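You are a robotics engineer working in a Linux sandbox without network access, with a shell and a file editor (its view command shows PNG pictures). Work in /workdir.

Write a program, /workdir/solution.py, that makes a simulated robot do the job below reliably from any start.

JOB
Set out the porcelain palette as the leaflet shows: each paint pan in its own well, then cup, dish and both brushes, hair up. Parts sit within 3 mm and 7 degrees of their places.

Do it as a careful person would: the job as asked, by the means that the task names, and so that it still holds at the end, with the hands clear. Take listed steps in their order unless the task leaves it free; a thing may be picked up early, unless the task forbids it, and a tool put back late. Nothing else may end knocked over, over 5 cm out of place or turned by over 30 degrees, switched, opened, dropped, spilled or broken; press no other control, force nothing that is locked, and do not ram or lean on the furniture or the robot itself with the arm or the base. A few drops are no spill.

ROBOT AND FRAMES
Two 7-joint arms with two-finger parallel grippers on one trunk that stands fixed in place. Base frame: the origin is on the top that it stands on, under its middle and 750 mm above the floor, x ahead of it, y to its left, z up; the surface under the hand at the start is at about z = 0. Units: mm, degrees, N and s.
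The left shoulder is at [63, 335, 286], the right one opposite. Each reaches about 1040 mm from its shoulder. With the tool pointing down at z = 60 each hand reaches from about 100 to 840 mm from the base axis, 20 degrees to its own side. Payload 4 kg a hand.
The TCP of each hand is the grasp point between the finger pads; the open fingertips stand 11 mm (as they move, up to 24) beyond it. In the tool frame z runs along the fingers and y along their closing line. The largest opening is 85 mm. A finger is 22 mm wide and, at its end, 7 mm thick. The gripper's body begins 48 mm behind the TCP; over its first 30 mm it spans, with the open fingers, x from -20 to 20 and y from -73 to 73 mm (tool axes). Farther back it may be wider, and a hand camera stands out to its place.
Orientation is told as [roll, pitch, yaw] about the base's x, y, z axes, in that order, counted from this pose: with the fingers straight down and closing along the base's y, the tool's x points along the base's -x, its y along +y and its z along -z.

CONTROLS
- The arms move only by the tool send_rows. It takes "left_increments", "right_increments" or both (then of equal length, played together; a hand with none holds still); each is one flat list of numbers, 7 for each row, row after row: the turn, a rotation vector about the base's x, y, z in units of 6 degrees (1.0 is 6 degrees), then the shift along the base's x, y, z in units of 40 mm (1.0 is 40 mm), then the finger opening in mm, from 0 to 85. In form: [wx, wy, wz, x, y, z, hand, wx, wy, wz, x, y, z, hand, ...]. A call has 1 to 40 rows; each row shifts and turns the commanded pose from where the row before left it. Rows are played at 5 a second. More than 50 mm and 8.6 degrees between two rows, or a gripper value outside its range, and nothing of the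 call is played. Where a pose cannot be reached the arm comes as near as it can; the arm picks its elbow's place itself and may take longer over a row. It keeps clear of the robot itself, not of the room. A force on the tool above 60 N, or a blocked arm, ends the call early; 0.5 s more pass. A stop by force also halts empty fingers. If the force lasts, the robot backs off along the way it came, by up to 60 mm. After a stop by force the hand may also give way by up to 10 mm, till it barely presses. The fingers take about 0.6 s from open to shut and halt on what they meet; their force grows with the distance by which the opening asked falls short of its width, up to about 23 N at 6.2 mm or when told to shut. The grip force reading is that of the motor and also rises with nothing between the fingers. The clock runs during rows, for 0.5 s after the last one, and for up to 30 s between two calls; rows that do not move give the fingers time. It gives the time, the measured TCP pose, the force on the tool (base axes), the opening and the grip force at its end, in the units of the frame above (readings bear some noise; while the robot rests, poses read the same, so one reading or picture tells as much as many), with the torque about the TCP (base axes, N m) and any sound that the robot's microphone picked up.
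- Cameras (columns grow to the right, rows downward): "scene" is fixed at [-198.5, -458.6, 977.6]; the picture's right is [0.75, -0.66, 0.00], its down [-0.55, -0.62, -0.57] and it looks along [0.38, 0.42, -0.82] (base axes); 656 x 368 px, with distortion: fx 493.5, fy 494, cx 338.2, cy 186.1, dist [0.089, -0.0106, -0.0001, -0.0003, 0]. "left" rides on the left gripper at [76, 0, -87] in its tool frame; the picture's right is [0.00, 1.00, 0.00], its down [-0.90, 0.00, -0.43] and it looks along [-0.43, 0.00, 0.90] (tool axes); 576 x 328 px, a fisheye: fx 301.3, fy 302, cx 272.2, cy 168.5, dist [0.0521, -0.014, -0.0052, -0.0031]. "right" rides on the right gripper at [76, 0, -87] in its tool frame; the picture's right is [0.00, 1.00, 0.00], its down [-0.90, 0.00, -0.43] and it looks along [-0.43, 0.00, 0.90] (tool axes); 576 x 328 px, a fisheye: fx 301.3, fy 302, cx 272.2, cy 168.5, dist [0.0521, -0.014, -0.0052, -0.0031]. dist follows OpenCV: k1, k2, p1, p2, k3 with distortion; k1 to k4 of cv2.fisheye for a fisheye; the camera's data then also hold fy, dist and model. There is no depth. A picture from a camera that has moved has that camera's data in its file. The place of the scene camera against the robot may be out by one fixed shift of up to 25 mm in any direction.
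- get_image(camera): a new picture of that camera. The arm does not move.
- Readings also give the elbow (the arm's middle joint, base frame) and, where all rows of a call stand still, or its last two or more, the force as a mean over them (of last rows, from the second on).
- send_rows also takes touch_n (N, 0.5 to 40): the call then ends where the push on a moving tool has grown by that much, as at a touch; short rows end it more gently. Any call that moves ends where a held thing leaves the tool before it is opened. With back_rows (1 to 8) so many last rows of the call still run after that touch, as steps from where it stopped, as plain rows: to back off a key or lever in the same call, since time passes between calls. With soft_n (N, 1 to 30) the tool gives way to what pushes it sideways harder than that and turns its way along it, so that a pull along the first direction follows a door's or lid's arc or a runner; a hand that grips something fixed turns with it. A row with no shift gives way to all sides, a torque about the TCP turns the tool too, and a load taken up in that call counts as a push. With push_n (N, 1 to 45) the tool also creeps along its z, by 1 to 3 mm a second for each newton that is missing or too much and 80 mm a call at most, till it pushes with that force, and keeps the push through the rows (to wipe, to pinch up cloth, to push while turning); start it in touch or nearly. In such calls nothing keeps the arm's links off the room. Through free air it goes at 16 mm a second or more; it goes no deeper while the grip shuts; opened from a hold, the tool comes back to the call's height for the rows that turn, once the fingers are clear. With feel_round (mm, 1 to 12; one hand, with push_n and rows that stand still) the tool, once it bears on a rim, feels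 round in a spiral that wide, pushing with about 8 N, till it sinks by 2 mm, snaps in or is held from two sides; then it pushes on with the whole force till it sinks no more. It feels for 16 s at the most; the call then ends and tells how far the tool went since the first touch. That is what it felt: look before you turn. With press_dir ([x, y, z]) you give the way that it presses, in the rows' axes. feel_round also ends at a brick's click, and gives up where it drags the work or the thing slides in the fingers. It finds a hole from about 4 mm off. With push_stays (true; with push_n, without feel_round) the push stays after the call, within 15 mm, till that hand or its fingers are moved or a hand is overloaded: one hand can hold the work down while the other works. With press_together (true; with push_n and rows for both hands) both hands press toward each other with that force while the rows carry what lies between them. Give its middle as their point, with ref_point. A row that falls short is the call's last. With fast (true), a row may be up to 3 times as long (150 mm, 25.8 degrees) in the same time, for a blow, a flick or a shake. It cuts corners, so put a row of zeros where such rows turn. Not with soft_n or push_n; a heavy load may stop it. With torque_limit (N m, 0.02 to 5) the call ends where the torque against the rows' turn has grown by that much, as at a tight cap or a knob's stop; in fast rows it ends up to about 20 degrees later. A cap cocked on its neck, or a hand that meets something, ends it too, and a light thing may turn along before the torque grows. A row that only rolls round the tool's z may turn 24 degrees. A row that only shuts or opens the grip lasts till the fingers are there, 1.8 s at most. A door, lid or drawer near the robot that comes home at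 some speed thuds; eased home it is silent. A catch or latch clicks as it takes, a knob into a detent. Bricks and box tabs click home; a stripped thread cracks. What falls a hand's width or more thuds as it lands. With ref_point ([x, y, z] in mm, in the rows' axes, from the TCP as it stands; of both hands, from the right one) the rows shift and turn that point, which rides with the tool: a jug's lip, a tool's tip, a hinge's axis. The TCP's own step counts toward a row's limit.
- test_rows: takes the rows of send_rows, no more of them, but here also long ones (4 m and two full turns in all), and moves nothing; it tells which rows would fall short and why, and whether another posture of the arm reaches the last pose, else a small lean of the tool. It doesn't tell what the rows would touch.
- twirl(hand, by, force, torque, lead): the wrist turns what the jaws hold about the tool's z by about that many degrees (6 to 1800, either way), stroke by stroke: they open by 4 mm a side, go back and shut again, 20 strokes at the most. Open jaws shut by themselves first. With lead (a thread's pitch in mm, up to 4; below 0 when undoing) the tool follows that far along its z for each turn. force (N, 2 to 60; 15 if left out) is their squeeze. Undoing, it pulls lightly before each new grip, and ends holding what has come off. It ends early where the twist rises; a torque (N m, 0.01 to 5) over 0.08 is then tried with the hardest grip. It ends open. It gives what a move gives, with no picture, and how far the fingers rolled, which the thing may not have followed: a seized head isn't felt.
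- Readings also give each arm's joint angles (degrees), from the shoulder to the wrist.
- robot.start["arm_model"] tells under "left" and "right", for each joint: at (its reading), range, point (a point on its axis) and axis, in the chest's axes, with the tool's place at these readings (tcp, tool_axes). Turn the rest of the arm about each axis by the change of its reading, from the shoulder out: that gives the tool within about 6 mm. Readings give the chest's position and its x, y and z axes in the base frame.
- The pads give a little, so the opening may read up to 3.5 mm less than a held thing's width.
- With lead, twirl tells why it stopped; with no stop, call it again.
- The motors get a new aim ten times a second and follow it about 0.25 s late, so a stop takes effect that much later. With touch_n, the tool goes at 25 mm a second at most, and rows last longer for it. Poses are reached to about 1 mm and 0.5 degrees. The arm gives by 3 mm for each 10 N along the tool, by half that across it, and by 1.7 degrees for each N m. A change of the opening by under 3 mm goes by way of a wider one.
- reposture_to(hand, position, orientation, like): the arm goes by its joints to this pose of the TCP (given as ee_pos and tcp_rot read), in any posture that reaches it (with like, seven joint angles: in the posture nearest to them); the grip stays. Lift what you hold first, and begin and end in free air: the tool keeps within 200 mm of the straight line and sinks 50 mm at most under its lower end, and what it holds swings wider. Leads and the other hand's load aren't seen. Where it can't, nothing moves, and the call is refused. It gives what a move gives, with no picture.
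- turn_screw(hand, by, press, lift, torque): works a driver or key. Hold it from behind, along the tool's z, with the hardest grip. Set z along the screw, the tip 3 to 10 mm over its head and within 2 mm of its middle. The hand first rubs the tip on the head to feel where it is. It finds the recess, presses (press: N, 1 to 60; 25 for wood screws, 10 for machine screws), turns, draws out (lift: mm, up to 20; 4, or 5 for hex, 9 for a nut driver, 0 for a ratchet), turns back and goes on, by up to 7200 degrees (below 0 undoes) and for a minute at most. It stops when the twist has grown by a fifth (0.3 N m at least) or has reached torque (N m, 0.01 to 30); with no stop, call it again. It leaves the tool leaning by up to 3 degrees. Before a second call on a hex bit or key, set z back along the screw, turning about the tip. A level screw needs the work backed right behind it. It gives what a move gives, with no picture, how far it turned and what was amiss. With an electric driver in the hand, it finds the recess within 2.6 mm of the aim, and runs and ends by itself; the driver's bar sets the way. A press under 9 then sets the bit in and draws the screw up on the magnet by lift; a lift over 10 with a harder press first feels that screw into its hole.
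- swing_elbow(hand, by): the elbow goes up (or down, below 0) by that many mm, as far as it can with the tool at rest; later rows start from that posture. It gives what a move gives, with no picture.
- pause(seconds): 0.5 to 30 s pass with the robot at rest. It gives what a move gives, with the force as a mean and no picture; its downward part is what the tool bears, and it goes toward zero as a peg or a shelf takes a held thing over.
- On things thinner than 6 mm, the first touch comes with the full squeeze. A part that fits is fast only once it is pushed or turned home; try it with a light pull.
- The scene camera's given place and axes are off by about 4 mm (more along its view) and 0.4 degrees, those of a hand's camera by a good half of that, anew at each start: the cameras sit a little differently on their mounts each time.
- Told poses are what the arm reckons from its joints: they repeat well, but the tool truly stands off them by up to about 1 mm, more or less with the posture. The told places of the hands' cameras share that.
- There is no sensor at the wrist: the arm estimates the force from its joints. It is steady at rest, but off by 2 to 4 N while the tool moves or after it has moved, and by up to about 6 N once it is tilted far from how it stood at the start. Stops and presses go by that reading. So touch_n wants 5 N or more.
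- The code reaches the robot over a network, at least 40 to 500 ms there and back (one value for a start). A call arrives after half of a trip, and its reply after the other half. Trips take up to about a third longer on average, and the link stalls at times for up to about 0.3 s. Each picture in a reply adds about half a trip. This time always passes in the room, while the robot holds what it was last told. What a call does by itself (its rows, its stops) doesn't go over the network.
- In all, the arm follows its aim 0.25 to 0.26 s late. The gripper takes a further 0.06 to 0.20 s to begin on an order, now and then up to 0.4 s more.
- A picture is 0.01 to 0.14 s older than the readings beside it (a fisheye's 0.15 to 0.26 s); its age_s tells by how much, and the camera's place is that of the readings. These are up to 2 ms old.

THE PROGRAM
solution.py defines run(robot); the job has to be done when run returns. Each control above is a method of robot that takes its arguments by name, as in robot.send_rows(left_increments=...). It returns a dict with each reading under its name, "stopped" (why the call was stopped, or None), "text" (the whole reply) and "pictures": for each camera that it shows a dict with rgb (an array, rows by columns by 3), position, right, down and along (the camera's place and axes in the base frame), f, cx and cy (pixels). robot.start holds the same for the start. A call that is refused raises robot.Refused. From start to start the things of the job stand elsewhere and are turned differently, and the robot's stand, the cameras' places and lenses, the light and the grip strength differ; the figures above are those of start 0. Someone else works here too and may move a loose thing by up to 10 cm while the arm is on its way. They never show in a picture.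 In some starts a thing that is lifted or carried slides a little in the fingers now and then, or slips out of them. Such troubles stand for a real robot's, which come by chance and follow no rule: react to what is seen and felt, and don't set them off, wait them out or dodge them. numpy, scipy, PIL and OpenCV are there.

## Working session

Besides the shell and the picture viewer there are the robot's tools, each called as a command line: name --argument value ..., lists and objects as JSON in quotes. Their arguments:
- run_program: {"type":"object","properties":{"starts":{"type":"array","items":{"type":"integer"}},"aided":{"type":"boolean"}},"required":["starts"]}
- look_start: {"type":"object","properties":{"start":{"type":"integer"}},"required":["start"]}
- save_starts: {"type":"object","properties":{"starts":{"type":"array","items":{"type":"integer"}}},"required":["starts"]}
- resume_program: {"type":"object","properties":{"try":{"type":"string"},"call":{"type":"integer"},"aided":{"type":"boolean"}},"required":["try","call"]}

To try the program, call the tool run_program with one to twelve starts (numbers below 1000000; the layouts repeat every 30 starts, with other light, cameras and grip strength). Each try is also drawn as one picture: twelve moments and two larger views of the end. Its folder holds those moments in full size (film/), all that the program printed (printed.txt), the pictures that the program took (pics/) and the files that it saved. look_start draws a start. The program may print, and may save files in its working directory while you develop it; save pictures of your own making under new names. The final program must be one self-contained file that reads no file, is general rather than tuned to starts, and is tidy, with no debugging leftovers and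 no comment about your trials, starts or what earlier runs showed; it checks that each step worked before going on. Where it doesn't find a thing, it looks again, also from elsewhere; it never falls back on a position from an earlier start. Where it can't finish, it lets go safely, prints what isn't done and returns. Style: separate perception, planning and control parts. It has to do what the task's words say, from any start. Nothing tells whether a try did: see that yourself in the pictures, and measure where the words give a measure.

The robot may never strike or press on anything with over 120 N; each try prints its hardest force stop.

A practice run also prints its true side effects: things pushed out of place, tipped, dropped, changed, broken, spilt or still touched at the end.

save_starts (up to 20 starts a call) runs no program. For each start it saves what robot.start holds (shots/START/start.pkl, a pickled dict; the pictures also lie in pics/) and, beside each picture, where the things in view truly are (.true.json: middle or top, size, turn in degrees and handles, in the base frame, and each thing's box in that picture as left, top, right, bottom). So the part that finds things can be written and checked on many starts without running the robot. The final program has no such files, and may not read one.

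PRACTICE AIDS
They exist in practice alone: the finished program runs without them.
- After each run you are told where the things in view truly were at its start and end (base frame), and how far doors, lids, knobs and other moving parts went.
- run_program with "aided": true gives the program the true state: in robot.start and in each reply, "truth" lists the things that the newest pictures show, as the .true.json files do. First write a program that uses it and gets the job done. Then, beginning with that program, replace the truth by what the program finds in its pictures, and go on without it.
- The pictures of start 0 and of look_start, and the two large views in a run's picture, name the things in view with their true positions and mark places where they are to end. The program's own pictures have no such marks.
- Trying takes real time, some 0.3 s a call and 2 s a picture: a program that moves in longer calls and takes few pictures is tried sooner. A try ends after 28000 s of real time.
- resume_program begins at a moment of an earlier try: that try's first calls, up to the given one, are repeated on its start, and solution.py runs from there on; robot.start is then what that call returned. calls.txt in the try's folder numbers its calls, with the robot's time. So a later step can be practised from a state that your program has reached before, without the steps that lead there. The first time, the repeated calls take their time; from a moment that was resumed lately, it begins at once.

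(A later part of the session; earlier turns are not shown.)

```bash
cd /workdir && wc -l src/*.py dev/*.py && cat src/00_head.py src/10_geometry.py src/20_facts.py src/30_pictures.py
```

```text
    16 src/00_head.py
   110 src/10_geometry.py
   102 src/20_facts.py
   119 src/30_pictures.py
   237 src/32_outlines.py
   271 src/34_search.py
   171 src/40_world.py
   359 src/50_planning.py
   127 src/60_control.py
   350 src/70_job.py
    72 dev/ba.py
   128 dev/ba2.py
    13 dev/brief.py
     4 dev/build.py
    17 dev/cam.py
    43 dev/colfit.py
    15 dev/collect.py
    27 dev/colors.py
    29 dev/e_post.py
     8 dev/ed.py
     3 dev/exp.py
    20 dev/explore_base.py
    94 dev/hooks.py
    49 dev/lib.py
     7 dev/mont.py
    14 dev/sheet.py
    13 dev/t_cal.py
    11 dev/t_crop.py
    36 dev/t_plan.py
     5 dev/t_prof.py
    42 dev/t_reg.py
    17 dev/t_room.py
    31 dev/t_spot.py
     7 dev/t_x.py
     7 dev/truth.py
  2574 total
"""Sets out the porcelain palette as its leaflet shows.

The hand cameras survey the table and are calibrated on the palette. Then each part in turn is
looked at closely, gripped, measured in the hand against its well, eased in by touch and checked.
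"""
import itertools
import math
from dataclasses import dataclass, replace
from functools import partial

import cv2
import numpy as np
from scipy import ndimage
from scipy.optimize import linear_sum_assignment
from scipy.spatial.transform import Rotation

# ----------------------------------------------------------------------------
# Geometry: poses are 4 x 4 matrices, lengths mm, angles degrees
# ----------------------------------------------------------------------------

X, Y, Z = np.eye(3)
TOOL_DOWN = np.diag([-1.0, 1.0, -1.0, 1.0])


def make_pose(position=(0, 0, 0), axes=None):
    pose = np.eye(4)
    pose[:3, 3] = position
    if axes is not None:
        pose[:3, :3] = axes
    return pose


def shift(x=0.0, y=0.0, z=0.0):
    return make_pose((x, y, z))


def turn(rotation_vector):
    return make_pose(axes=cv2.Rodrigues(np.radians(np.asarray(rotation_vector, float)))[0])


def nudge(six):
    """The pose for a shift (first three numbers) and a rotation vector (last three)."""
    return shift(*six[:3]) @ turn(six[3:6])


def flat_pose(x, y, z, yaw):
    return shift(x, y, z) @ turn(Z * yaw)


def levelled(pose):
    return flat_pose(*pose[:2, 3], 0, yaw_of(pose))


def inverse(pose):
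    return make_pose(-pose[:3, :3].T @ pose[:3, 3], pose[:3, :3].T)


def carry(pose, points):
    return np.asarray(points, float) @ pose[:3, :3].T + pose[:3, 3]


def place_of(pose):
    return pose[:3, 3].copy()


def bearing_of(direction):
    return math.degrees(math.atan2(direction[1], direction[0]))


def yaw_of(pose):
    return bearing_of(pose[:3, 0])


def turn_between(start, end):
    """The rotation vector, in base axes, that takes one pose's axes to another's."""
    return Rotation.from_matrix(end[:3, :3] @ start[:3, :3].T).as_rotvec(degrees=True)


def gap_between(first, second):
    return float(np.linalg.norm(first[:3, 3] - second[:3, 3]))


def angle_between(first, second):
    cosine = np.dot(first, second) / (np.linalg.norm(first) * np.linalg.norm(second))
    return math.degrees(math.acos(np.clip(cosine, -1, 1)))


def signed_angles(first, second, axis):
    return np.degrees(np.arctan2((np.cross(first, second) * axis).sum(-1), (first * second).sum(-1)))


def wrap(angle, period=360.0):
    return (angle + period / 2) % period - period / 2


def unit(vectors):
    vectors = np.asarray(vectors, float)
    return vectors / (np.linalg.norm(vectors, axis=-1, keepdims=True) + 1e-12)


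class Box:
    """A block, given by two opposite corners in the frame of a pose, with a round padding all over."""

    def __init__(self, pose, low, high, padding=0.0):
        low, high = np.asarray(low, float), np.asarray(high, float)
        self.pose = pose @ shift(*(low + high) / 2)
        self.half = np.abs(high - low) / 2
        self.padding = padding

    def grown(self, margin):
        return Box(self.pose, -self.half, self.half, self.padding + margin)

    def local(self, points):
        return (np.asarray(points, float) - self.pose[:3, 3]) @ self.pose[:3, :3]

    def hides(self, eye, points):
        """Whether the block lies between an eye and each of the points."""
        start = self.local(eye)
        way = self.local(points) - start
        way = np.where(np.abs(way) < 1e-9, 1e-9, way)
        half = self.half + 0.9 * self.padding
        first, second = (-half - start) / way, (half - start) / way
        enter, leave = np.minimum(first, second).max(-1), np.maximum(first, second).min(-1)
        return (enter < leave) & (enter < 1) & (leave > 0)


# ----------------------------------------------------------------------------
# The things of the job. A part's frame lies in the middle of its underside, z up as it is to
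# stand; the palette's frame lies on the table, x along the rows of wells.
# ----------------------------------------------------------------------------


@dataclass(frozen=True)
class Kind:
    name: str
    size: tuple
    same_at: tuple  # turns about z that leave the shape as it was

    def box(self, pose, margin=0.0):
        x, y, z = self.size
        return Box(pose, (-x / 2 - margin, -y / 2 - margin, -margin),
                   (x / 2 + margin, y / 2 + margin, z + margin))


ANY_TURN = tuple(range(0, 360, 15))
PAN = Kind("pan", (21.0, 32.0, 16.0), (0, 180))
CUP = Kind("cup", (50.0, 50.0, 50.0), ANY_TURN)
DISH = Kind("dish", (50.0, 50.0, 20.0), (0, 90, 180, 270))
BRUSH = Kind("brush", (8.0, 8.0, 178.0), ANY_TURN)
PALETTE = Kind("palette", (260.0, 175.0, 15.5), (0,))
REST = Kind("brush rest", (114.0, 90.0, 22.0), (0, 180))

PALETTE_TOP = PALETTE.size[2]
WELL_FLOOR = 9.5
WELL_PLAY = {PAN: 0.55, CUP: 0.8, DISH: 0.8}
SOCKET_TOP, SOCKET_FLOOR = 46.0, 15.7
SOCKET_RADIUS, HOLE_RADIUS = 9.6, 4.4
SHELL_TOP, PAINT_TOP = 14.0, 15.2
HANDLE_LENGTH, FERRULE_END = 124.6, 148.0
AXIS_ON_REST, REST_PLATE, REST_MIDDLE = 20.0, 8.0, 85.0
LEAFLET_WIDTH, LEAFLET_LENGTH, LEAFLET_DEPTH, LEAFLET_SLOPE = 420.0, 300.0, 190.0, 54.0

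# The paints in the leaflet's order, each as it looks in the light that gives the table TABLE_RGB.
PAINTS = {
    "yellow": (275, 235, 80), "orange": (219, 140, 88), "red": (229, 64, 63),
    "pink": (240, 143, 182), "purple": (140, 81, 168), "blue": (62, 90, 193),
    "teal": (60, 173, 168), "green": (70, 153, 54), "ochre": (204, 152, 65),
    "brown": (122, 71, 51), "grey": (170, 166, 166), "black": (60, 53, 49),
}
TABLE_RGB = (145, 90, 78)
PAN_NAMES = [paint + " pan" for paint in PAINTS]

# What the leaflet shows: the kind of each part and its seat in the palette, in the order of work.
SEATS = {name: (PAN, shift(41.0 * (index % 6 - 2.5), -8.5 - 51.0 * (index // 6), WELL_FLOOR))
         for index, name in enumerate(PAN_NAMES)}
SEATS["cup"] = (CUP, shift(-92.0, 51.5, WELL_FLOOR))
SEATS["dish"] = (DISH, shift(-18.0, 51.5, WELL_FLOOR))
SEATS["red brush"] = (BRUSH, shift(56.0, 51.5, SOCKET_FLOOR))
SEATS["black brush"] = (BRUSH, shift(100.0, 51.5, SOCKET_FLOOR))
BRUSH_NAMES = ["red brush", "black brush"]
STAGES = (PAN_NAMES, ["cup"], ["dish"], BRUSH_NAMES)


def socket_boxes(palette):
    low, high = (-SOCKET_RADIUS, -SOCKET_RADIUS, 0), (SOCKET_RADIUS, SOCKET_RADIUS, SOCKET_TOP - 0.1)
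    return [Box(palette @ shift(*SEATS[name][1][:2, 3]), low, high) for name in BRUSH_NAMES]


def leaflet_box(foot):
    """The leaning sheet and the room behind it; foot is the middle of its lower edge."""
    return Box(foot @ turn(-Y * LEAFLET_SLOPE), (-100, -LEAFLET_WIDTH / 2, -200),
               (LEAFLET_LENGTH, LEAFLET_WIDTH / 2, 2))


# ----------------------------------------------------------------------------
# The robot
# ----------------------------------------------------------------------------

SIDES = {"left": 1, "right": -1}
SHOULDERS = {side: np.array([60.0, sign * 330.0, 286.0]) for side, sign in SIDES.items()}
UPPER_ARM, FOREARM, WRIST_TO_TCP = 420.8, 314.4, 309.5
COLUMN_RADIUS, POLE_RADIUS = 47.0, 52.0
FINGER_WIDTH, FULL_OPENING = 22.0, 85.0


def fingertip(opening):
    """How far the fingertips stand beyond the TCP."""
    return float(np.interp(opening, (0, 21, 50, 70, 85), (24, 24, 21, 16, 11)))


def finger_boxes(tool, opening):
    """The fingers as a camera sees them, with the shade that lies right beside the pads."""
    tip, gap = fingertip(opening), opening / 2 - 2.0
    boxes = []
    for sign in (1, -1):
        boxes += [Box(tool, (-12, sign * gap, tip - 40), (12, sign * (gap + 11), tip + 1)),
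                  Box(tool, (-14, sign * gap, tip - 62), (14, sign * (gap + 24), tip - 22)),
                  Box(tool, (-20, sign * min(gap, 20), -80), (20, sign * 75, tip - 48))]
    return boxes


def fixed_robot_boxes():
    """The arms' columns, and the foot and the bracket of the camera's pole."""
    level = np.eye(4)
    columns = [Box(level, shoulder * (1, 1, 0), shoulder, COLUMN_RADIUS) for shoulder in SHOULDERS.values()]
    return columns + [Box(level, 0 * Z, 40 * Z, POLE_RADIUS), Box(level, (-115, -32, 50), (58, 32, 120))]


# ----------------------------------------------------------------------------
# Perception: pictures and colours
# ----------------------------------------------------------------------------

OVEREXPOSED = 240.0


class Camera:
    """A hand's fisheye camera: its lens, and its mount as a pose in the tool's frame."""

    def __init__(self, picture, tool):
        self.size = np.array(picture["rgb"].shape[1::-1])
        self.focal = np.array([picture["f"], picture["fy"]], float)
        self.middle = np.array([picture["cx"], picture["cy"]], float)
        self.bend = np.r_[np.asarray(picture["dist"], float)[::-1], 1.0]
        axes = np.array([picture[key] for key in ("right", "down", "along")], float).T
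        self.mount = inverse(tool) @ make_pose(picture["position"], Rotation.from_matrix(axes).as_matrix())

    def pixels(self, points):
        """The pixels of points given in the camera's frame."""
        radius = np.hypot(points[..., 0], points[..., 1]) + 1e-9
        angle = np.arctan2(radius, points[..., 2])
        capped = np.minimum(angle, 1.2)
        scale = angle * np.polyval(self.bend, capped * capped) / radius
        return self.middle + self.focal * points[..., :2] * scale[..., None]


class View:
    """What a camera has before it with the tool at a pose; without a picture, a view in prospect."""

    def __init__(self, camera, tool, opening, rgb=None):
        self.camera, self.tool = camera, tool
        self.fingers = finger_boxes(tool, opening)
        self.rgb = None if rgb is None else np.asarray(rgb, np.float32)

    @property
    def pose(self):
        return self.tool @ self.camera.mount

    @property
    def eye(self):
        return place_of(self.pose)

    def project(self, points):
        return self.camera.pixels(carry(inverse(self.pose), points))

    def sample(self, pixels):
        grid = np.asarray(pixels, np.float32).reshape(-1, pixels.shape[-2], 2)
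        colours = cv2.remap(self.rgb, grid, None, cv2.INTER_LINEAR, borderMode=cv2.BORDER_REPLICATE)
        return colours.reshape(pixels.shape[:-1] + (3,))

    def colours(self, points):
        return self.sample(self.project(points))

    def frames(self, points):
        pixels = self.project(points)
        return ((pixels > 4) & (pixels < self.camera.size - 5)).all(-1)

    def sees(self, points, blockers=()):
        seen, eye = self.frames(points), self.eye
        for box in [*self.fingers, *blockers]:
            seen[seen] = ~box.hides(eye, points[seen])
        return seen

    def slant(self, point):
        """The angle between the vertical and the line of sight to a point."""
        return angle_between(self.eye - point, Z)


def is_table(rgb):
    red, green, blue = np.moveaxis(rgb, -1, 0)
    return (red > 1.15 * green) & (red < 2.3 * green) & (np.abs(green - blue) < 0.55 * (red - green))


def is_white(rgb):
    red, green, blue = np.moveaxis(rgb, -1, 0)
    return (green > 0.86 * red) & (green > 120) & (blue > 0.75 * green) & (red > 0.86 * blue)


def is_wood(rgb):
    red, green, blue = np.moveaxis(rgb, -1, 0)
    return (red >= green) & (green - blue > 0.55 * (red - green)) & (blue < 0.85 * green)


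def is_bluish(rgb):
    return rgb[..., 2] > 1.03 * rgb[..., 0]


def is_pale(rgb):
    return (rgb[..., 1] > 0.92 * rgb[..., 0]) & (rgb[..., 1] > 0.92 * rgb[..., 2])


def is_scarlet(rgb):
    red, green, blue = np.moveaxis(rgb, -1, 0)
    return (red > 1.85 * green) & (red > 1.85 * blue) & (red > 70)


def is_black(rgb):
    return (rgb.max(-1) < 135) & (rgb[..., 0] < 1.35 * rgb[..., 1] + 6)


def paint_misfits(colour, table):
    """How badly a colour fits each paint, given the table's colour in the same light.

    Each paint is tried under a range of brightness and glare; overexposed channels count as equal.
    """
    gamma = 2.2
    cast = np.asarray(table, float) / TABLE_RGB
    light = (cast[0] * np.sqrt(cast / cast[1])) ** gamma
    paints = (np.array(list(PAINTS.values())) / 255.0) ** gamma
    brightness = np.linspace(-1, 1, 21)[:, None]
    glare = np.r_[0, np.geomspace(0.004, 1.2, 24)]
    linear = paints[:, None, None, :] * np.exp(brightness)[..., None] + glare[:, None]
    expected = np.minimum(255 * (light * linear) ** (1 / gamma), OVEREXPOSED)
    misfit = (((expected - np.minimum(colour, OVEREXPOSED)) / 7) ** 2).sum(-1)
    misfit = (misfit + (brightness / 0.18) ** 2 + glare / 0.07).min((1, 2))
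    return np.log1p((misfit - misfit.min()) / (4 + misfit.min()))
```

```bash
cd /workdir && cat src/32_outlines.py src/34_search.py
```

```text
# ----------------------------------------------------------------------------
# Perception: fitting the edges of known shapes to a picture
# ----------------------------------------------------------------------------
# An outline is an array of edge points in a thing's frame. Each has three rows: its place, the
# direction of the edge, and the direction that leads off the face which the edge bounds.
# A face is an outline and points that show the face's colour, or None if it is white.
# A shape is a function that gives a thing's faces as an eye in the thing's frame sees them.


def rectangle(middle, width, depth, spacing=4.0):
    edges = []
    for out, across, length in ((X, width, depth), (-X, width, depth), (Y, depth, width), (-Y, depth, width)):
        along = np.cross(Z, out)
        for step in np.linspace(2.5 - length / 2, length / 2 - 2.5, max(2, round(length / spacing))):
            edges.append((middle + out * across / 2 + along * step, along, out))
    return np.array(edges)


def circle(middle, radius, count):
    angles = np.arange(count) * 2 * np.pi / count
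    out = np.c_[np.cos(angles), np.sin(angles), 0 * angles]
    return np.stack([middle + out * radius, np.cross(Z, out), out], 1)


def hollow(outline):
    return outline * np.array([1, 1, -1])[:, None]


def near_side(outline, eye, least=0.0):
    """The edges whose sides face an eye, at more than a least sine."""
    return outline[(unit(eye - outline[:, 0]) * outline[:, 2]).sum(1) > least]


def far_side(outline, eye):
    return near_side(hollow(outline), eye) * np.array([1, 1, -1])[:, None]


def shifted(outline, offset):
    return outline + np.outer((1, 0, 0), offset)


def foot_face(outline, eye):
    """The lower edge of the walls that an eye sees."""
    foot = near_side(outline, eye, 0.25)
    return foot, foot[:, 0] + 6 * Z


def rim_of(name):
    """The edge of a part's well or hole, in the palette's frame."""
    kind, seat = SEATS[name]
    if kind is BRUSH:
        return circle(np.r_[seat[:2, 3], SOCKET_TOP], HOLE_RADIUS, 16)
    middle, (width, depth) = np.r_[seat[:2, 3], PALETTE_TOP], np.array(kind.size[:2]) + 2 * WELL_PLAY[kind]
    return circle(middle, width / 2, 28) if kind is CUP else rectangle(middle, width, depth, 6.0)


RIMS = {name: rim_of(name) for name in SEATS}
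SOCKET_EDGES = np.concatenate([circle(np.r_[SEATS[name][1][:2, 3], SOCKET_TOP], SOCKET_RADIUS, 16)
                               for name in BRUSH_NAMES])
PALETTE_FOOT = rectangle(0 * Z, *PALETTE.size[:2], 6.0)
PAINT_EDGES = rectangle(0 * Z, 19.0, 30.0, 2.5)
PAINT_CORE = rectangle(Z * PAINT_TOP, 8.0, 16.0, 2.0)[:, 0]
PAN_FOOT = rectangle(Z * 1.0, 21.0, 32.0, 2.5)
DISH_TOP = np.concatenate([rectangle(Z * 20.0, 50.0, 50.0), hollow(rectangle(Z * 20.0, 42.2, 42.2))])
DISH_CORE = rectangle(Z * 20.0, 46.0, 46.0)[:, 0]
DISH_FOOT = rectangle(0 * Z, 49.6, 49.6)
CUP_TOP = np.concatenate([circle(Z * 49.0, 24.9, 48), hollow(circle(Z * 49.8, 22.3, 36))])
CUP_CORE = circle(Z * 50.0, 23.5, 36)[:, 0]
CUP_FOOT = circle(0 * Z, 24.6, 48)
HANDLE_CORE = np.arange(10.0, HANDLE_LENGTH - 4, 4.0)[:, None] * Z
HAIR_CORE = (FERRULE_END + np.arange(2.0, 12.0))[:, None] * Z


def pan_shape(eye):
    return [(shifted(far_side(PAINT_EDGES, eye), Z * PAINT_TOP), PAINT_CORE),
            (shifted(hollow(near_side(PAINT_EDGES, eye)), Z * SHELL_TOP), None), foot_face(PAN_FOOT, eye)]


def cup_shape(eye):
    return [(CUP_TOP, CUP_CORE), foot_face(CUP_FOOT, eye)]


def dish_shape(eye):
    return [(DISH_TOP, DISH_CORE), foot_face(DISH_FOOT, eye)]


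def across_brush(eye, height, radius, out):
    """The edge that runs across a brush at a height, on the side toward an eye."""
    aside = unit(np.cross(Z, eye))
    middle = Z * height + radius * np.cross(aside, Z)
    return np.array([(middle + step * aside, aside, out) for step in np.linspace(-1.5, 1.5, 5)])


def ferrule_shape(eye):
    """Both ends of a brush's ferrule, which show clearly even between the fingers."""
    return [(across_brush(eye, HANDLE_LENGTH, 4.25, Z), HANDLE_CORE),
            (across_brush(eye, FERRULE_END, 4.25, -Z), HAIR_CORE)]


def brush_shape(eye):
    aside, radius = unit(np.cross(Z, eye)), BRUSH.size[0] / 2
    edges = [(point + sign * radius * aside, Z, sign * aside) for point in HANDLE_CORE for sign in (1, -1)]
    edges += list(across_brush(eye, 0.0, 2.0 * np.sign(eye[2]), -Z))
    return [(np.array(edges), HANDLE_CORE), *ferrule_shape(eye)]


def palette_shape(filled, eye):
    """The palette with the parts of those names in their seats."""
    edges = [near_side(PALETTE_FOOT, eye), shifted(far_side(PALETTE_FOOT, eye), Z * PALETTE_TOP), SOCKET_EDGES]
    edges += [hollow(near_side(rim, eye) if name in filled else rim) for name, rim in RIMS.items()]
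    faces = [(np.concatenate(edges), None)]
    for kind, seat in ((SEATS[name][0], place_of(SEATS[name][1])) for name in filled if name not in BRUSH_NAMES):
        faces += [(shifted(outline[::3], seat), core if core is None else core + seat)
                  for outline, core in SHAPES[kind](eye - seat)[:-1]]
    return faces


SHAPES = {PAN: pan_shape, CUP: cup_shape, DISH: dish_shape, BRUSH: brush_shape}


def visible_edges(view, shape, pose, blockers):
    """The edges of a thing that a view shows, and for each the colour of its face."""
    faces = shape(carry(inverse(pose), view.eye))
    colours = np.full((len(faces), 3), 255.0)
    for number, (edges, core) in enumerate(faces):
        if core is not None and len(edges):
            core = carry(pose, core)
            core = core[view.sees(core)]
            colours[number] = np.median(view.colours(core), 0) if len(core) else np.nan
    outline = np.concatenate([edges for edges, _ in faces])
    colours = np.repeat(colours, [len(edges) for edges, _ in faces], 0)
    seen = view.sees(carry(pose, outline[:, 0]), blockers) & ~np.isnan(colours[:, 0])
    return outline[seen], colours[seen]


def steepest_rise(profiles, steps):
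    """The step at which each profile rises most sharply, near steps preferred, and whether it is clear."""
    rise = 4 * ndimage.gaussian_filter1d(profiles, 2, axis=1, order=1)
    best = np.argmax((rise / (1 + (steps / (steps[-1] - 1)) ** 2))[:, 4:-4], 1) + 4
    before, peak, after = (rise[np.arange(len(best)), best + step] for step in (-1, 0, 1))
    fine = np.clip(0.5 * (before - after) / np.minimum(before - 2 * peak + after, -1e-6), -2, 2)
    return steps[best] + 0.25 * fine, (peak > 8) & (np.abs(fine) < 2)


class EdgeMarks:
    """Where a picture shows the edges of a thing that is expected at a pose in the camera's frame."""

    def __init__(self, view, shape, pose, reach, blockers):
        self.view = view
        outline, colours = visible_edges(view, shape, view.pose @ pose, blockers)
        points, along, out = outline.transpose(1, 0, 2)
        self.in_view = 0
        self.points, self.found, self.normal = points, np.zeros((0, 2)), np.zeros((0, 2))
        if not len(points):
            return
        pixels, ahead, beyond = (view.camera.pixels(carry(pose, points + step / 2)) for step in (0, along, out))
        tangent = unit(ahead - pixels)
        normal = tangent[:, ::-1] * (1, -1)
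        normal *= np.sign(((beyond - pixels) * normal).sum(1))[:, None]
        steps = np.arange(-reach - 1, reach + 1.01, 0.25)
        across = pixels[:, None] + steps[:, None] * normal[:, None]
        profile = sum(view.sample(across + side * tangent[:, None]) for side in (-1, 0, 1)) / 3
        offset, clear = steepest_rise(np.linalg.norm(profile - colours[:, None], axis=2), steps)
        self.in_view = int((clear | (profile.min((1, 2)) < OVEREXPOSED)).sum())
        self.points, self.normal = points[clear], normal[clear]
        self.found = (pixels + normal * offset[:, None])[clear]

    def misses(self, pose):
        """How many pixels each edge would lie off its mark with the thing at this pose."""
        return ((self.view.camera.pixels(carry(pose, self.points)) - self.found) * self.normal).sum(1)


def fit_edges(views, shape, layout, spread, reaches, blockers=()):
    """Finds the numbers for which layout(numbers), the thing's pose in each camera, fits best.

    Each number is expected within its spread of zero. Also gives how many edge points agree, and
    how many are in view.
    """
    spread = np.asarray(spread, float)
    scaled = np.zeros(len(spread))

    def misses(values):
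        return np.concatenate([mark.misses(pose) for mark, pose in zip(marks, layout(values * spread))])

    for reach in reaches:
        marks = [EdgeMarks(view, shape, pose, reach, blockers)
                 for view, pose in zip(views, layout(scaled * spread))]
        miss = misses(scaled)
        slopes = np.stack([(misses(scaled + 0.01 * step) - miss) / 0.01 for step in np.eye(len(spread))], 1)
        for tolerance in np.array([0.7, 0.5, 0.35, 0.25, 0.25]) * reach:
            weighted = slopes.T / (1 + (miss / tolerance) ** 2) ** 2 / max(0.6, reach / 4) ** 2
            step = np.linalg.solve(weighted @ slopes + np.eye(len(spread)), weighted @ miss + scaled)
            scaled, miss = scaled - step, miss - slopes @ step
    return scaled * spread, int((np.abs(miss) < 1).sum()), sum(mark.in_view for mark in marks)


@dataclass
class Fit:
    pose: np.ndarray
    agreeing: int
    in_view: int

    @property
    def support(self):
        return self.agreeing / max(self.in_view, 1)


def fit_pose(view, shape, guess, spread, reaches, blockers=(), pivot=None):
    """Refines a thing's pose in one view; spread bounds its shifts and turns in the pivot's frame."""
    pivot = guess if pivot is None else pivot
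    camera, from_pivot = inverse(view.pose), inverse(pivot) @ guess
    numbers, agreeing, in_view = fit_edges(
        [view], shape, lambda six: [camera @ pivot @ nudge(six) @ from_pivot], spread, reaches, blockers)
    return Fit(pivot @ nudge(numbers) @ from_pivot, agreeing, in_view)


def fit_held(view, kind, held, grip_depth, spread):
    """Refines the pose of a part between the pads; spread is in the tool's axes, about the grip."""
    shape, pivot = ferrule_shape if kind is BRUSH else SHAPES[kind], view.tool @ shift(z=grip_depth)
    near = fit_pose(view, shape, view.tool @ held, spread, (8, 4, 2.5), pivot=pivot)
    far = fit_pose(view, shape, view.tool @ held, 3 * np.array(spread), (30, 18, 10, 5, 2.5), pivot=pivot)
    return far if far.support > near.support + 0.15 else near


def calibrate(views, palette, blockers):
    """Fits the palette's pose and one camera's mount to views taken at several wrist turns."""
    def layout(numbers):
        placed = palette @ nudge(numbers[:6])
        return [inverse(view.pose @ nudge(numbers[6:12]) @ nudge(numbers[12 + 6 * index:])) @ placed
                for index, view in enumerate(views)]

    spread = [10, 10, 0.2, 0.02, 0.02, 3] + [4, 4, 4, 0.3, 0.3, 0.3] + [0.3, 0.3, 0.3, 0.05, 0.05, 0.05] * len(views)
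    numbers, agreeing, in_view = fit_edges(
        views, partial(palette_shape, ()), layout, spread, (14, 10, 7, 5, 3, 2), blockers)
    return Fit(palette @ nudge(numbers[:6]), agreeing, in_view), views[0].camera.mount @ nudge(numbers[6:12])


# ----------------------------------------------------------------------------
# Perception: searching views for things
# ----------------------------------------------------------------------------


def level_grid(low, high, step, height):
    """Points over the table; the first index runs along x and the second along y."""
    x, y = np.meshgrid(np.arange(low[0], high[0], step), np.arange(low[1], high[1], step), indexing="ij")
    return np.stack([x, y, np.full_like(x, height)], -1)


def share_of_views(views, grid, test, blockers=()):
    """For each point, the share of the views in which its colour passes a test; NaN if unseen."""
    passed, seen = np.zeros(grid.shape[:2]), np.zeros(grid.shape[:2])
    for view in views:
        sees = view.sees(grid, blockers)
        seen += sees
        passed += sees & test(view.colours(grid))
    return np.where(seen > 0, passed / np.maximum(seen, 1), np.nan)


def best_pattern(grid, values, patches, yaws):
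    """Where a pattern of patches (x, y, length, width, weight) collects most of a map's values."""
    step = grid[1, 0, 0] - grid[0, 0, 0]
    best = (-np.inf, None)
    for yaw in yaws:
        reach = int(max(math.hypot(abs(x) + length / 2, abs(y) + width / 2)
                        for x, y, length, width, _ in patches) / step) + 1
        local = carry(turn(-Z * yaw), level_grid((-reach, -reach), (reach + 1, reach + 1), 1.0, 0) * step)
        kernel = 0
        for x, y, length, width, weight in patches:
            cover = np.clip(((length / 2, width / 2) - np.abs(local[..., :2] - (x, y))) / step + 0.5, 0, 1).prod(-1)
            kernel = kernel + weight * cover / cover.sum()
        scores = cv2.filter2D(values.astype(np.float32), -1, kernel.astype(np.float32), borderType=cv2.BORDER_CONSTANT)
        index = np.unravel_index(scores.argmax(), scores.shape)
        if scores[index] > best[0]:
            best = (float(scores[index]), flat_pose(*grid[index][:2], 0, yaw))
    return best


def find_table(views):
    """The table's low and high corners in x and y, as far as the views show it."""
    grid = level_grid((100, -1100), (1100, 1100), 6.0, 0)
    labels, _ = ndimage.label(ndimage.binary_opening(share_of_views(views, grid, is_table) > 0.55, iterations=2))
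    if not labels.any():
        return None
    top = labels == np.bincount(labels[labels > 0]).argmax()
    x = grid[top.sum(1) > 0.25 * top.sum(1).max(), 0, 0]
    y = grid[0, top.sum(0) > 0.35 * top.sum(0).max(), 1]
    return np.array([0.0, y.min()]), np.array([x.max(), y.max()])


def find_leaflet(views, table):
    """The middle of the leaflet's lower edge, with x pointing behind it."""
    grid = level_grid(*table, 3.0, 0)
    white = np.nan_to_num(share_of_views(views, grid, is_white))
    ends = [(10, sign * (LEAFLET_WIDTH / 2 + 15), 20, 30, -0.2) for sign in (1, -1)]
    patches = [(10, 0, 20, LEAFLET_WIDTH, 1.0), (-10, 0, 20, LEAFLET_WIDTH, -0.6)] + ends
    score, foot = best_pattern(grid, white, patches, np.arange(-30, 31, 2))
    return foot if score > 0.5 else None


def find_palette(views, table, blockers):
    """The palette's rough pose: a white oblong, turned so that its sockets' holes fall on dark spots."""
    grid = level_grid(*table, 3.0, PALETTE_TOP)
    white = np.nan_to_num(share_of_views(views, grid, is_white, blockers), nan=0.3)
    length, width = PALETTE.size[:2]
    patches = [(0, 0, length - 40, width - 40, 0.2)]
    for sign, (inset, weight) in itertools.product((1, -1), ((-6, 0.2), (6, -0.25))):
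        patches += [(sign * (length / 2 + inset), 0, 12, width, weight), (0, sign * (width / 2 + inset), length, 12, weight)]
    score, pose = best_pattern(grid, white, patches, np.arange(0, 180, 2))
    if score < 0.45:
        return None

    def hole_darkness(palette):
        total = 0.0
        for view, name in itertools.product(views, BRUSH_NAMES):
            around = level_grid((-10, -10), (11, 11), 2.0, SOCKET_TOP) + np.r_[SEATS[name][1][:2, 3], 0]
            points = carry(palette, around)
            if view.sees(points, blockers).all():
                brightness = view.colours(points)[..., 1]
                total += 1 - np.percentile(brightness, 5) / np.percentile(brightness, 80)
        return total

    return max((pose, pose @ turn(Z * 180)), key=hole_darkness)


class EdgeMap:
    """A view seen from above, with its edges as complex numbers of twice their direction."""

    HEIGHT, STEP, BORDER = 15.0, 1.5, 60

    def __init__(self, view, table):
        self.eye = view.eye
        border = self.STEP * self.BORDER
        reach = min(1.3 * self.eye[2], 480) + border
        low = np.maximum(self.eye[:2] - reach, table[0] - border)
        high = np.maximum(np.minimum(self.eye[:2] + reach, table[1] + border), low + 20)
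        coarse = level_grid(low, high, 4 * self.STEP, self.HEIGHT)
        self.grid = cv2.resize(coarse, None, fx=4, fy=4)
        rgb = view.sample(cv2.resize(view.project(coarse).astype(np.float32), None, fx=8, fy=8))
        rgb = cv2.GaussianBlur(rgb, (0, 0), 1.0)
        along_y, along_x = (cv2.Sobel(rgb, -1, *order, scale=0.25 / self.STEP) for order in ((1, 0), (0, 1)))
        parts = [cv2.transform(part, np.ones((1, 3))) for part in (along_x ** 2 - along_y ** 2, 2 * along_x * along_y)]
        real, imaginary, self.rgb = (cv2.resize(image, self.grid.shape[1::-1], interpolation=cv2.INTER_AREA)
                                     for image in (*parts, rgb))
        self.strength = np.hypot(real, imaginary)
        self.field = (real + 1j * imaginary) / (self.strength + 15.0)
        on_table = ((self.grid[..., :2] > low + border) & (self.grid[..., :2] < high - border - 12)).all(-1)
        self.usable = on_table & (cv2.resize(view.frames(coarse).astype(np.float32), None, fx=4, fy=4) > 0.99)

    def nearby(self, values, width):
        """The mean of a map over a square of that many mm round each point."""
        return ndimage.uniform_filter(np.asarray(values, np.float32), int(width / self.STEP) | 1)

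    def matches(self, sides, height, yaws, seeds, least, apart, plain=()):
        """Flat poses at which all sides of an outline lie on edges, and the plain points on none."""
        scale = (self.eye[2] - self.HEIGHT) / max(self.eye[2] - height, 0.6 * self.eye[2])
        cells = np.flatnonzero(seeds & self.usable)

        def at(values, points):
            offsets = np.round(points[:, :2] * scale / self.STEP).astype(int) @ (values.shape[1], 1)
            return values.ravel().take(offsets[:, None] + cells, mode="clip")

        rough = self.strength / (self.strength + 400.0)
        best, best_yaw = np.zeros(len(cells)), np.zeros(len(cells))
        for yaw in yaws:
            spin = turn(Z * yaw)
            scores = []
            for side in sides:
                expected = ((carry(spin, side[:, 2]) @ (1, -1j, 0)) ** 2).astype(np.complex64)
                scores.append((at(self.field, carry(spin, side[:, 0])) * expected[:, None]).real.mean(0))
            score = 0.6 * np.mean(scores, 0) + 0.4 * np.min(scores, 0)
            if len(plain):
                score -= 0.5 * at(rough, carry(spin, plain)).mean(0)
            best_yaw[score > best] = yaw
            best = np.maximum(best, score)
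        places = self.eye + (self.grid.reshape(-1, 3)[cells] - self.eye) / scale
        found = []
        while len(best) and best.max() > least:
            index = best.argmax()
            found.append((float(best[index]), flat_pose(*places[index, :2], 0, best_yaw[index])))
            best[np.linalg.norm(places - places[index], axis=1) < apart] = 0
        return found


def sides_of(outline):
    """The straight sides of a rectangle's outline."""
    return [outline[outline[:, 2] @ out > 0.5] for out in (X, -X, Y, -Y)]


def lying(flat, axis_height):
    """The pose of a brush whose handle has its middle at a flat pose, with the hair along its x."""
    return flat @ shift(-HANDLE_LENGTH / 2, 0, axis_height) @ turn(Y * 90)


@dataclass
class Sighting:
    kind: Kind
    pose: np.ndarray
    distance: float
    name: str = None
    misfits: np.ndarray = None


FLAT_SPREAD = (4, 4, 0.01, 0.01, 0.01, 8)


def table_around(view, kind, pose, blockers):
    """The share of a ring round a thing that shows bare table, and the table's colour there."""
    ring = carry(pose, rectangle(Z * kind.size[2] / 2, kind.size[0] + 26, kind.size[1] + 26, 3.0)[:, 0])
    colours = view.colours(ring)[view.sees(ring, [*blockers, kind.box(pose, 2)])]
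    bare = colours[is_table(colours)]
    return len(bare) / max(len(colours), 12), np.median(bare, 0) if len(bare) else None


def shows_whole(view, kind, pose, blockers):
    outline = np.concatenate([edges for edges, _ in SHAPES[kind](carry(inverse(pose), view.eye))])
    return view.slant(place_of(pose)) < 52 and view.sees(carry(pose, outline[:, 0]), blockers).mean() > 0.93


def standing_candidates(edges, kind):
    bare = edges.nearby(is_table(edges.rgb), 90) > 0.3
    if kind is PAN:
        seeds = bare & (edges.nearby(edges.strength, 5) < 500) & (edges.nearby(np.abs(edges.field), 36) > 0.2)
        sides = sides_of(rectangle(0 * Z, 20.0, 31.0, 5.0))
        return edges.matches(sides, 15.0, range(0, 180, 10), seeds, 0.45, 17, PAINT_CORE[::3])
    if kind is DISH:
        seeds = bare & (edges.nearby(is_pale(edges.rgb), 40) > 0.6)
        return edges.matches(sides_of(rectangle(0 * Z, 48.0, 48.0, 7.0)), 20.0, range(0, 90, 6), seeds, 0.6, 40)
    seeds = bare & (edges.nearby(is_bluish(edges.rgb), 55) > 0.1)
    return edges.matches(np.split(circle(0 * Z, 24.0, 36), 6), 50.0, [0], seeds, 0.65, 40)


def sight_standing(view, kind, guess, strength, blockers):
    """The sighting of a pan, the cup or the dish on the table, if a closer check bears a guess out."""
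    bare, table_colour = table_around(view, kind, guess, blockers)
    if bare < 0.5 or not shows_whole(view, kind, guess, blockers):
        return None
    distance = gap_between(view.pose, guess)
    reach = 900 / distance + 1
    fit = fit_pose(view, SHAPES[kind], guess, FLAT_SPREAD, (reach, reach / 2 + 1, 2), blockers)
    if strength + fit.support < 1.1:
        return None
    pose = fit.pose if gap_between(fit.pose, guess) < 5 else guess
    if kind is not PAN:
        return Sighting(kind, pose, distance, kind.name)
    paint = np.median(view.colours(carry(pose, PAINT_CORE)), 0)
    return Sighting(kind, pose, distance, misfits=paint_misfits(paint, table_colour))


def spot_brushes(view, edges, blockers):
    """Sightings of brushes that lie on their rest or on the table."""
    flanks = sides_of(rectangle(0 * Z, HANDLE_LENGTH, BRUSH.size[0], 8.0))[2:]
    sides = [half for flank in flanks for half in np.array_split(flank, 2)]
    sightings = []
    for name, is_handle in zip(BRUSH_NAMES, (is_scarlet, is_black)):
        handle = is_handle(edges.rgb)
        seeds = handle & (edges.nearby(handle, 24) < 0.6)
        for _, flat in edges.matches(sides, edges.HEIGHT, np.arange(0, 180, 2.5), seeds, 0.6, 20)[:10]:
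            beside = carry(flat, [(x, y, edges.HEIGHT) for x in range(-40, 41, 5) for y in (-12, 12)])
            on_rest, on_table = (test(view.colours(beside)).mean() for test in (is_wood, is_table))
            if on_rest + on_table < 0.7:
                continue
            height = AXIS_ON_REST if on_rest > 0.4 else BRUSH.size[0] / 2
            flat[:2, 3] += (flat[:2, 3] - view.eye[:2]) * (edges.HEIGHT - height) / (view.eye[2] - edges.HEIGHT)
            guess = along_handle(view, flat, height, is_handle, blockers)
            if guess is None or not shows_whole(view, BRUSH, guess, blockers):
                continue
            fit = fit_pose(view, brush_shape, guess, (0.01, 3, 3, 2, 0.01, 0.01), (4, 3, 2), blockers)
            if fit.support > 0.5:
                sightings.append(Sighting(BRUSH, fit.pose, gap_between(view.pose, fit.pose), name))
                break
    return sightings


def along_handle(view, flat, axis_height, is_handle, blockers):
    """Slides along a line to where a whole handle lies, and tells by the ferrule where the hair is."""
    line = carry(flat, level_grid((-160, -3), (161, 3.1), 1.0, axis_height))
    colours = view.colours(line)
    handle = is_handle(colours).mean(1) > 0.25
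    length = int(HANDLE_LENGTH)
    window = np.r_[np.full(8, -1.0), np.ones(length), np.full(8, -1.0)]
    scores = np.correlate(handle.astype(float), window)[25:-25]
    start = int(np.flatnonzero(scores >= scores.max() - 0.5).mean()) + 33
    if scores.max() < 0.8 * length or not view.sees(line[start - 22:start + length + 22], blockers).all():
        return None
    before, after = (colours[end:end + 18] for end in (start - 21, start + length + 3))
    lead = is_table(before).mean() - is_table(after).mean()
    if abs(lead) < 0.3:
        return None
    return lying(flat @ shift(start + length / 2 - 160.5) @ turn(Z * (0 if lead > 0 else 180)), axis_height)


def spot_things(view, table, blockers):
    """All that a view shows; of two sightings that overlap, the larger or clearer one counts."""
    edges = EdgeMap(view, table)
    sightings = spot_brushes(view, edges, blockers)
    taken = [BRUSH.box(sighting.pose, 6) for sighting in sightings]
    for kinds in ((CUP, DISH), (PAN,)):
        candidates = [(*candidate, kind) for kind in kinds for candidate in standing_candidates(edges, kind)]
        for strength, guess, kind in sorted(candidates, key=lambda candidate: -candidate[0]):
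            if any(box.hides(view.eye, carry(guess, Z * (kind.size[2] - 1))) for box in taken):
                continue
            sighting = sight_standing(view, kind, guess, strength, blockers)
            sightings += [sighting] if sighting else []
            if sighting or strength > 0.7:
                taken.append(kind.box(guess, 6))
    return sightings
```

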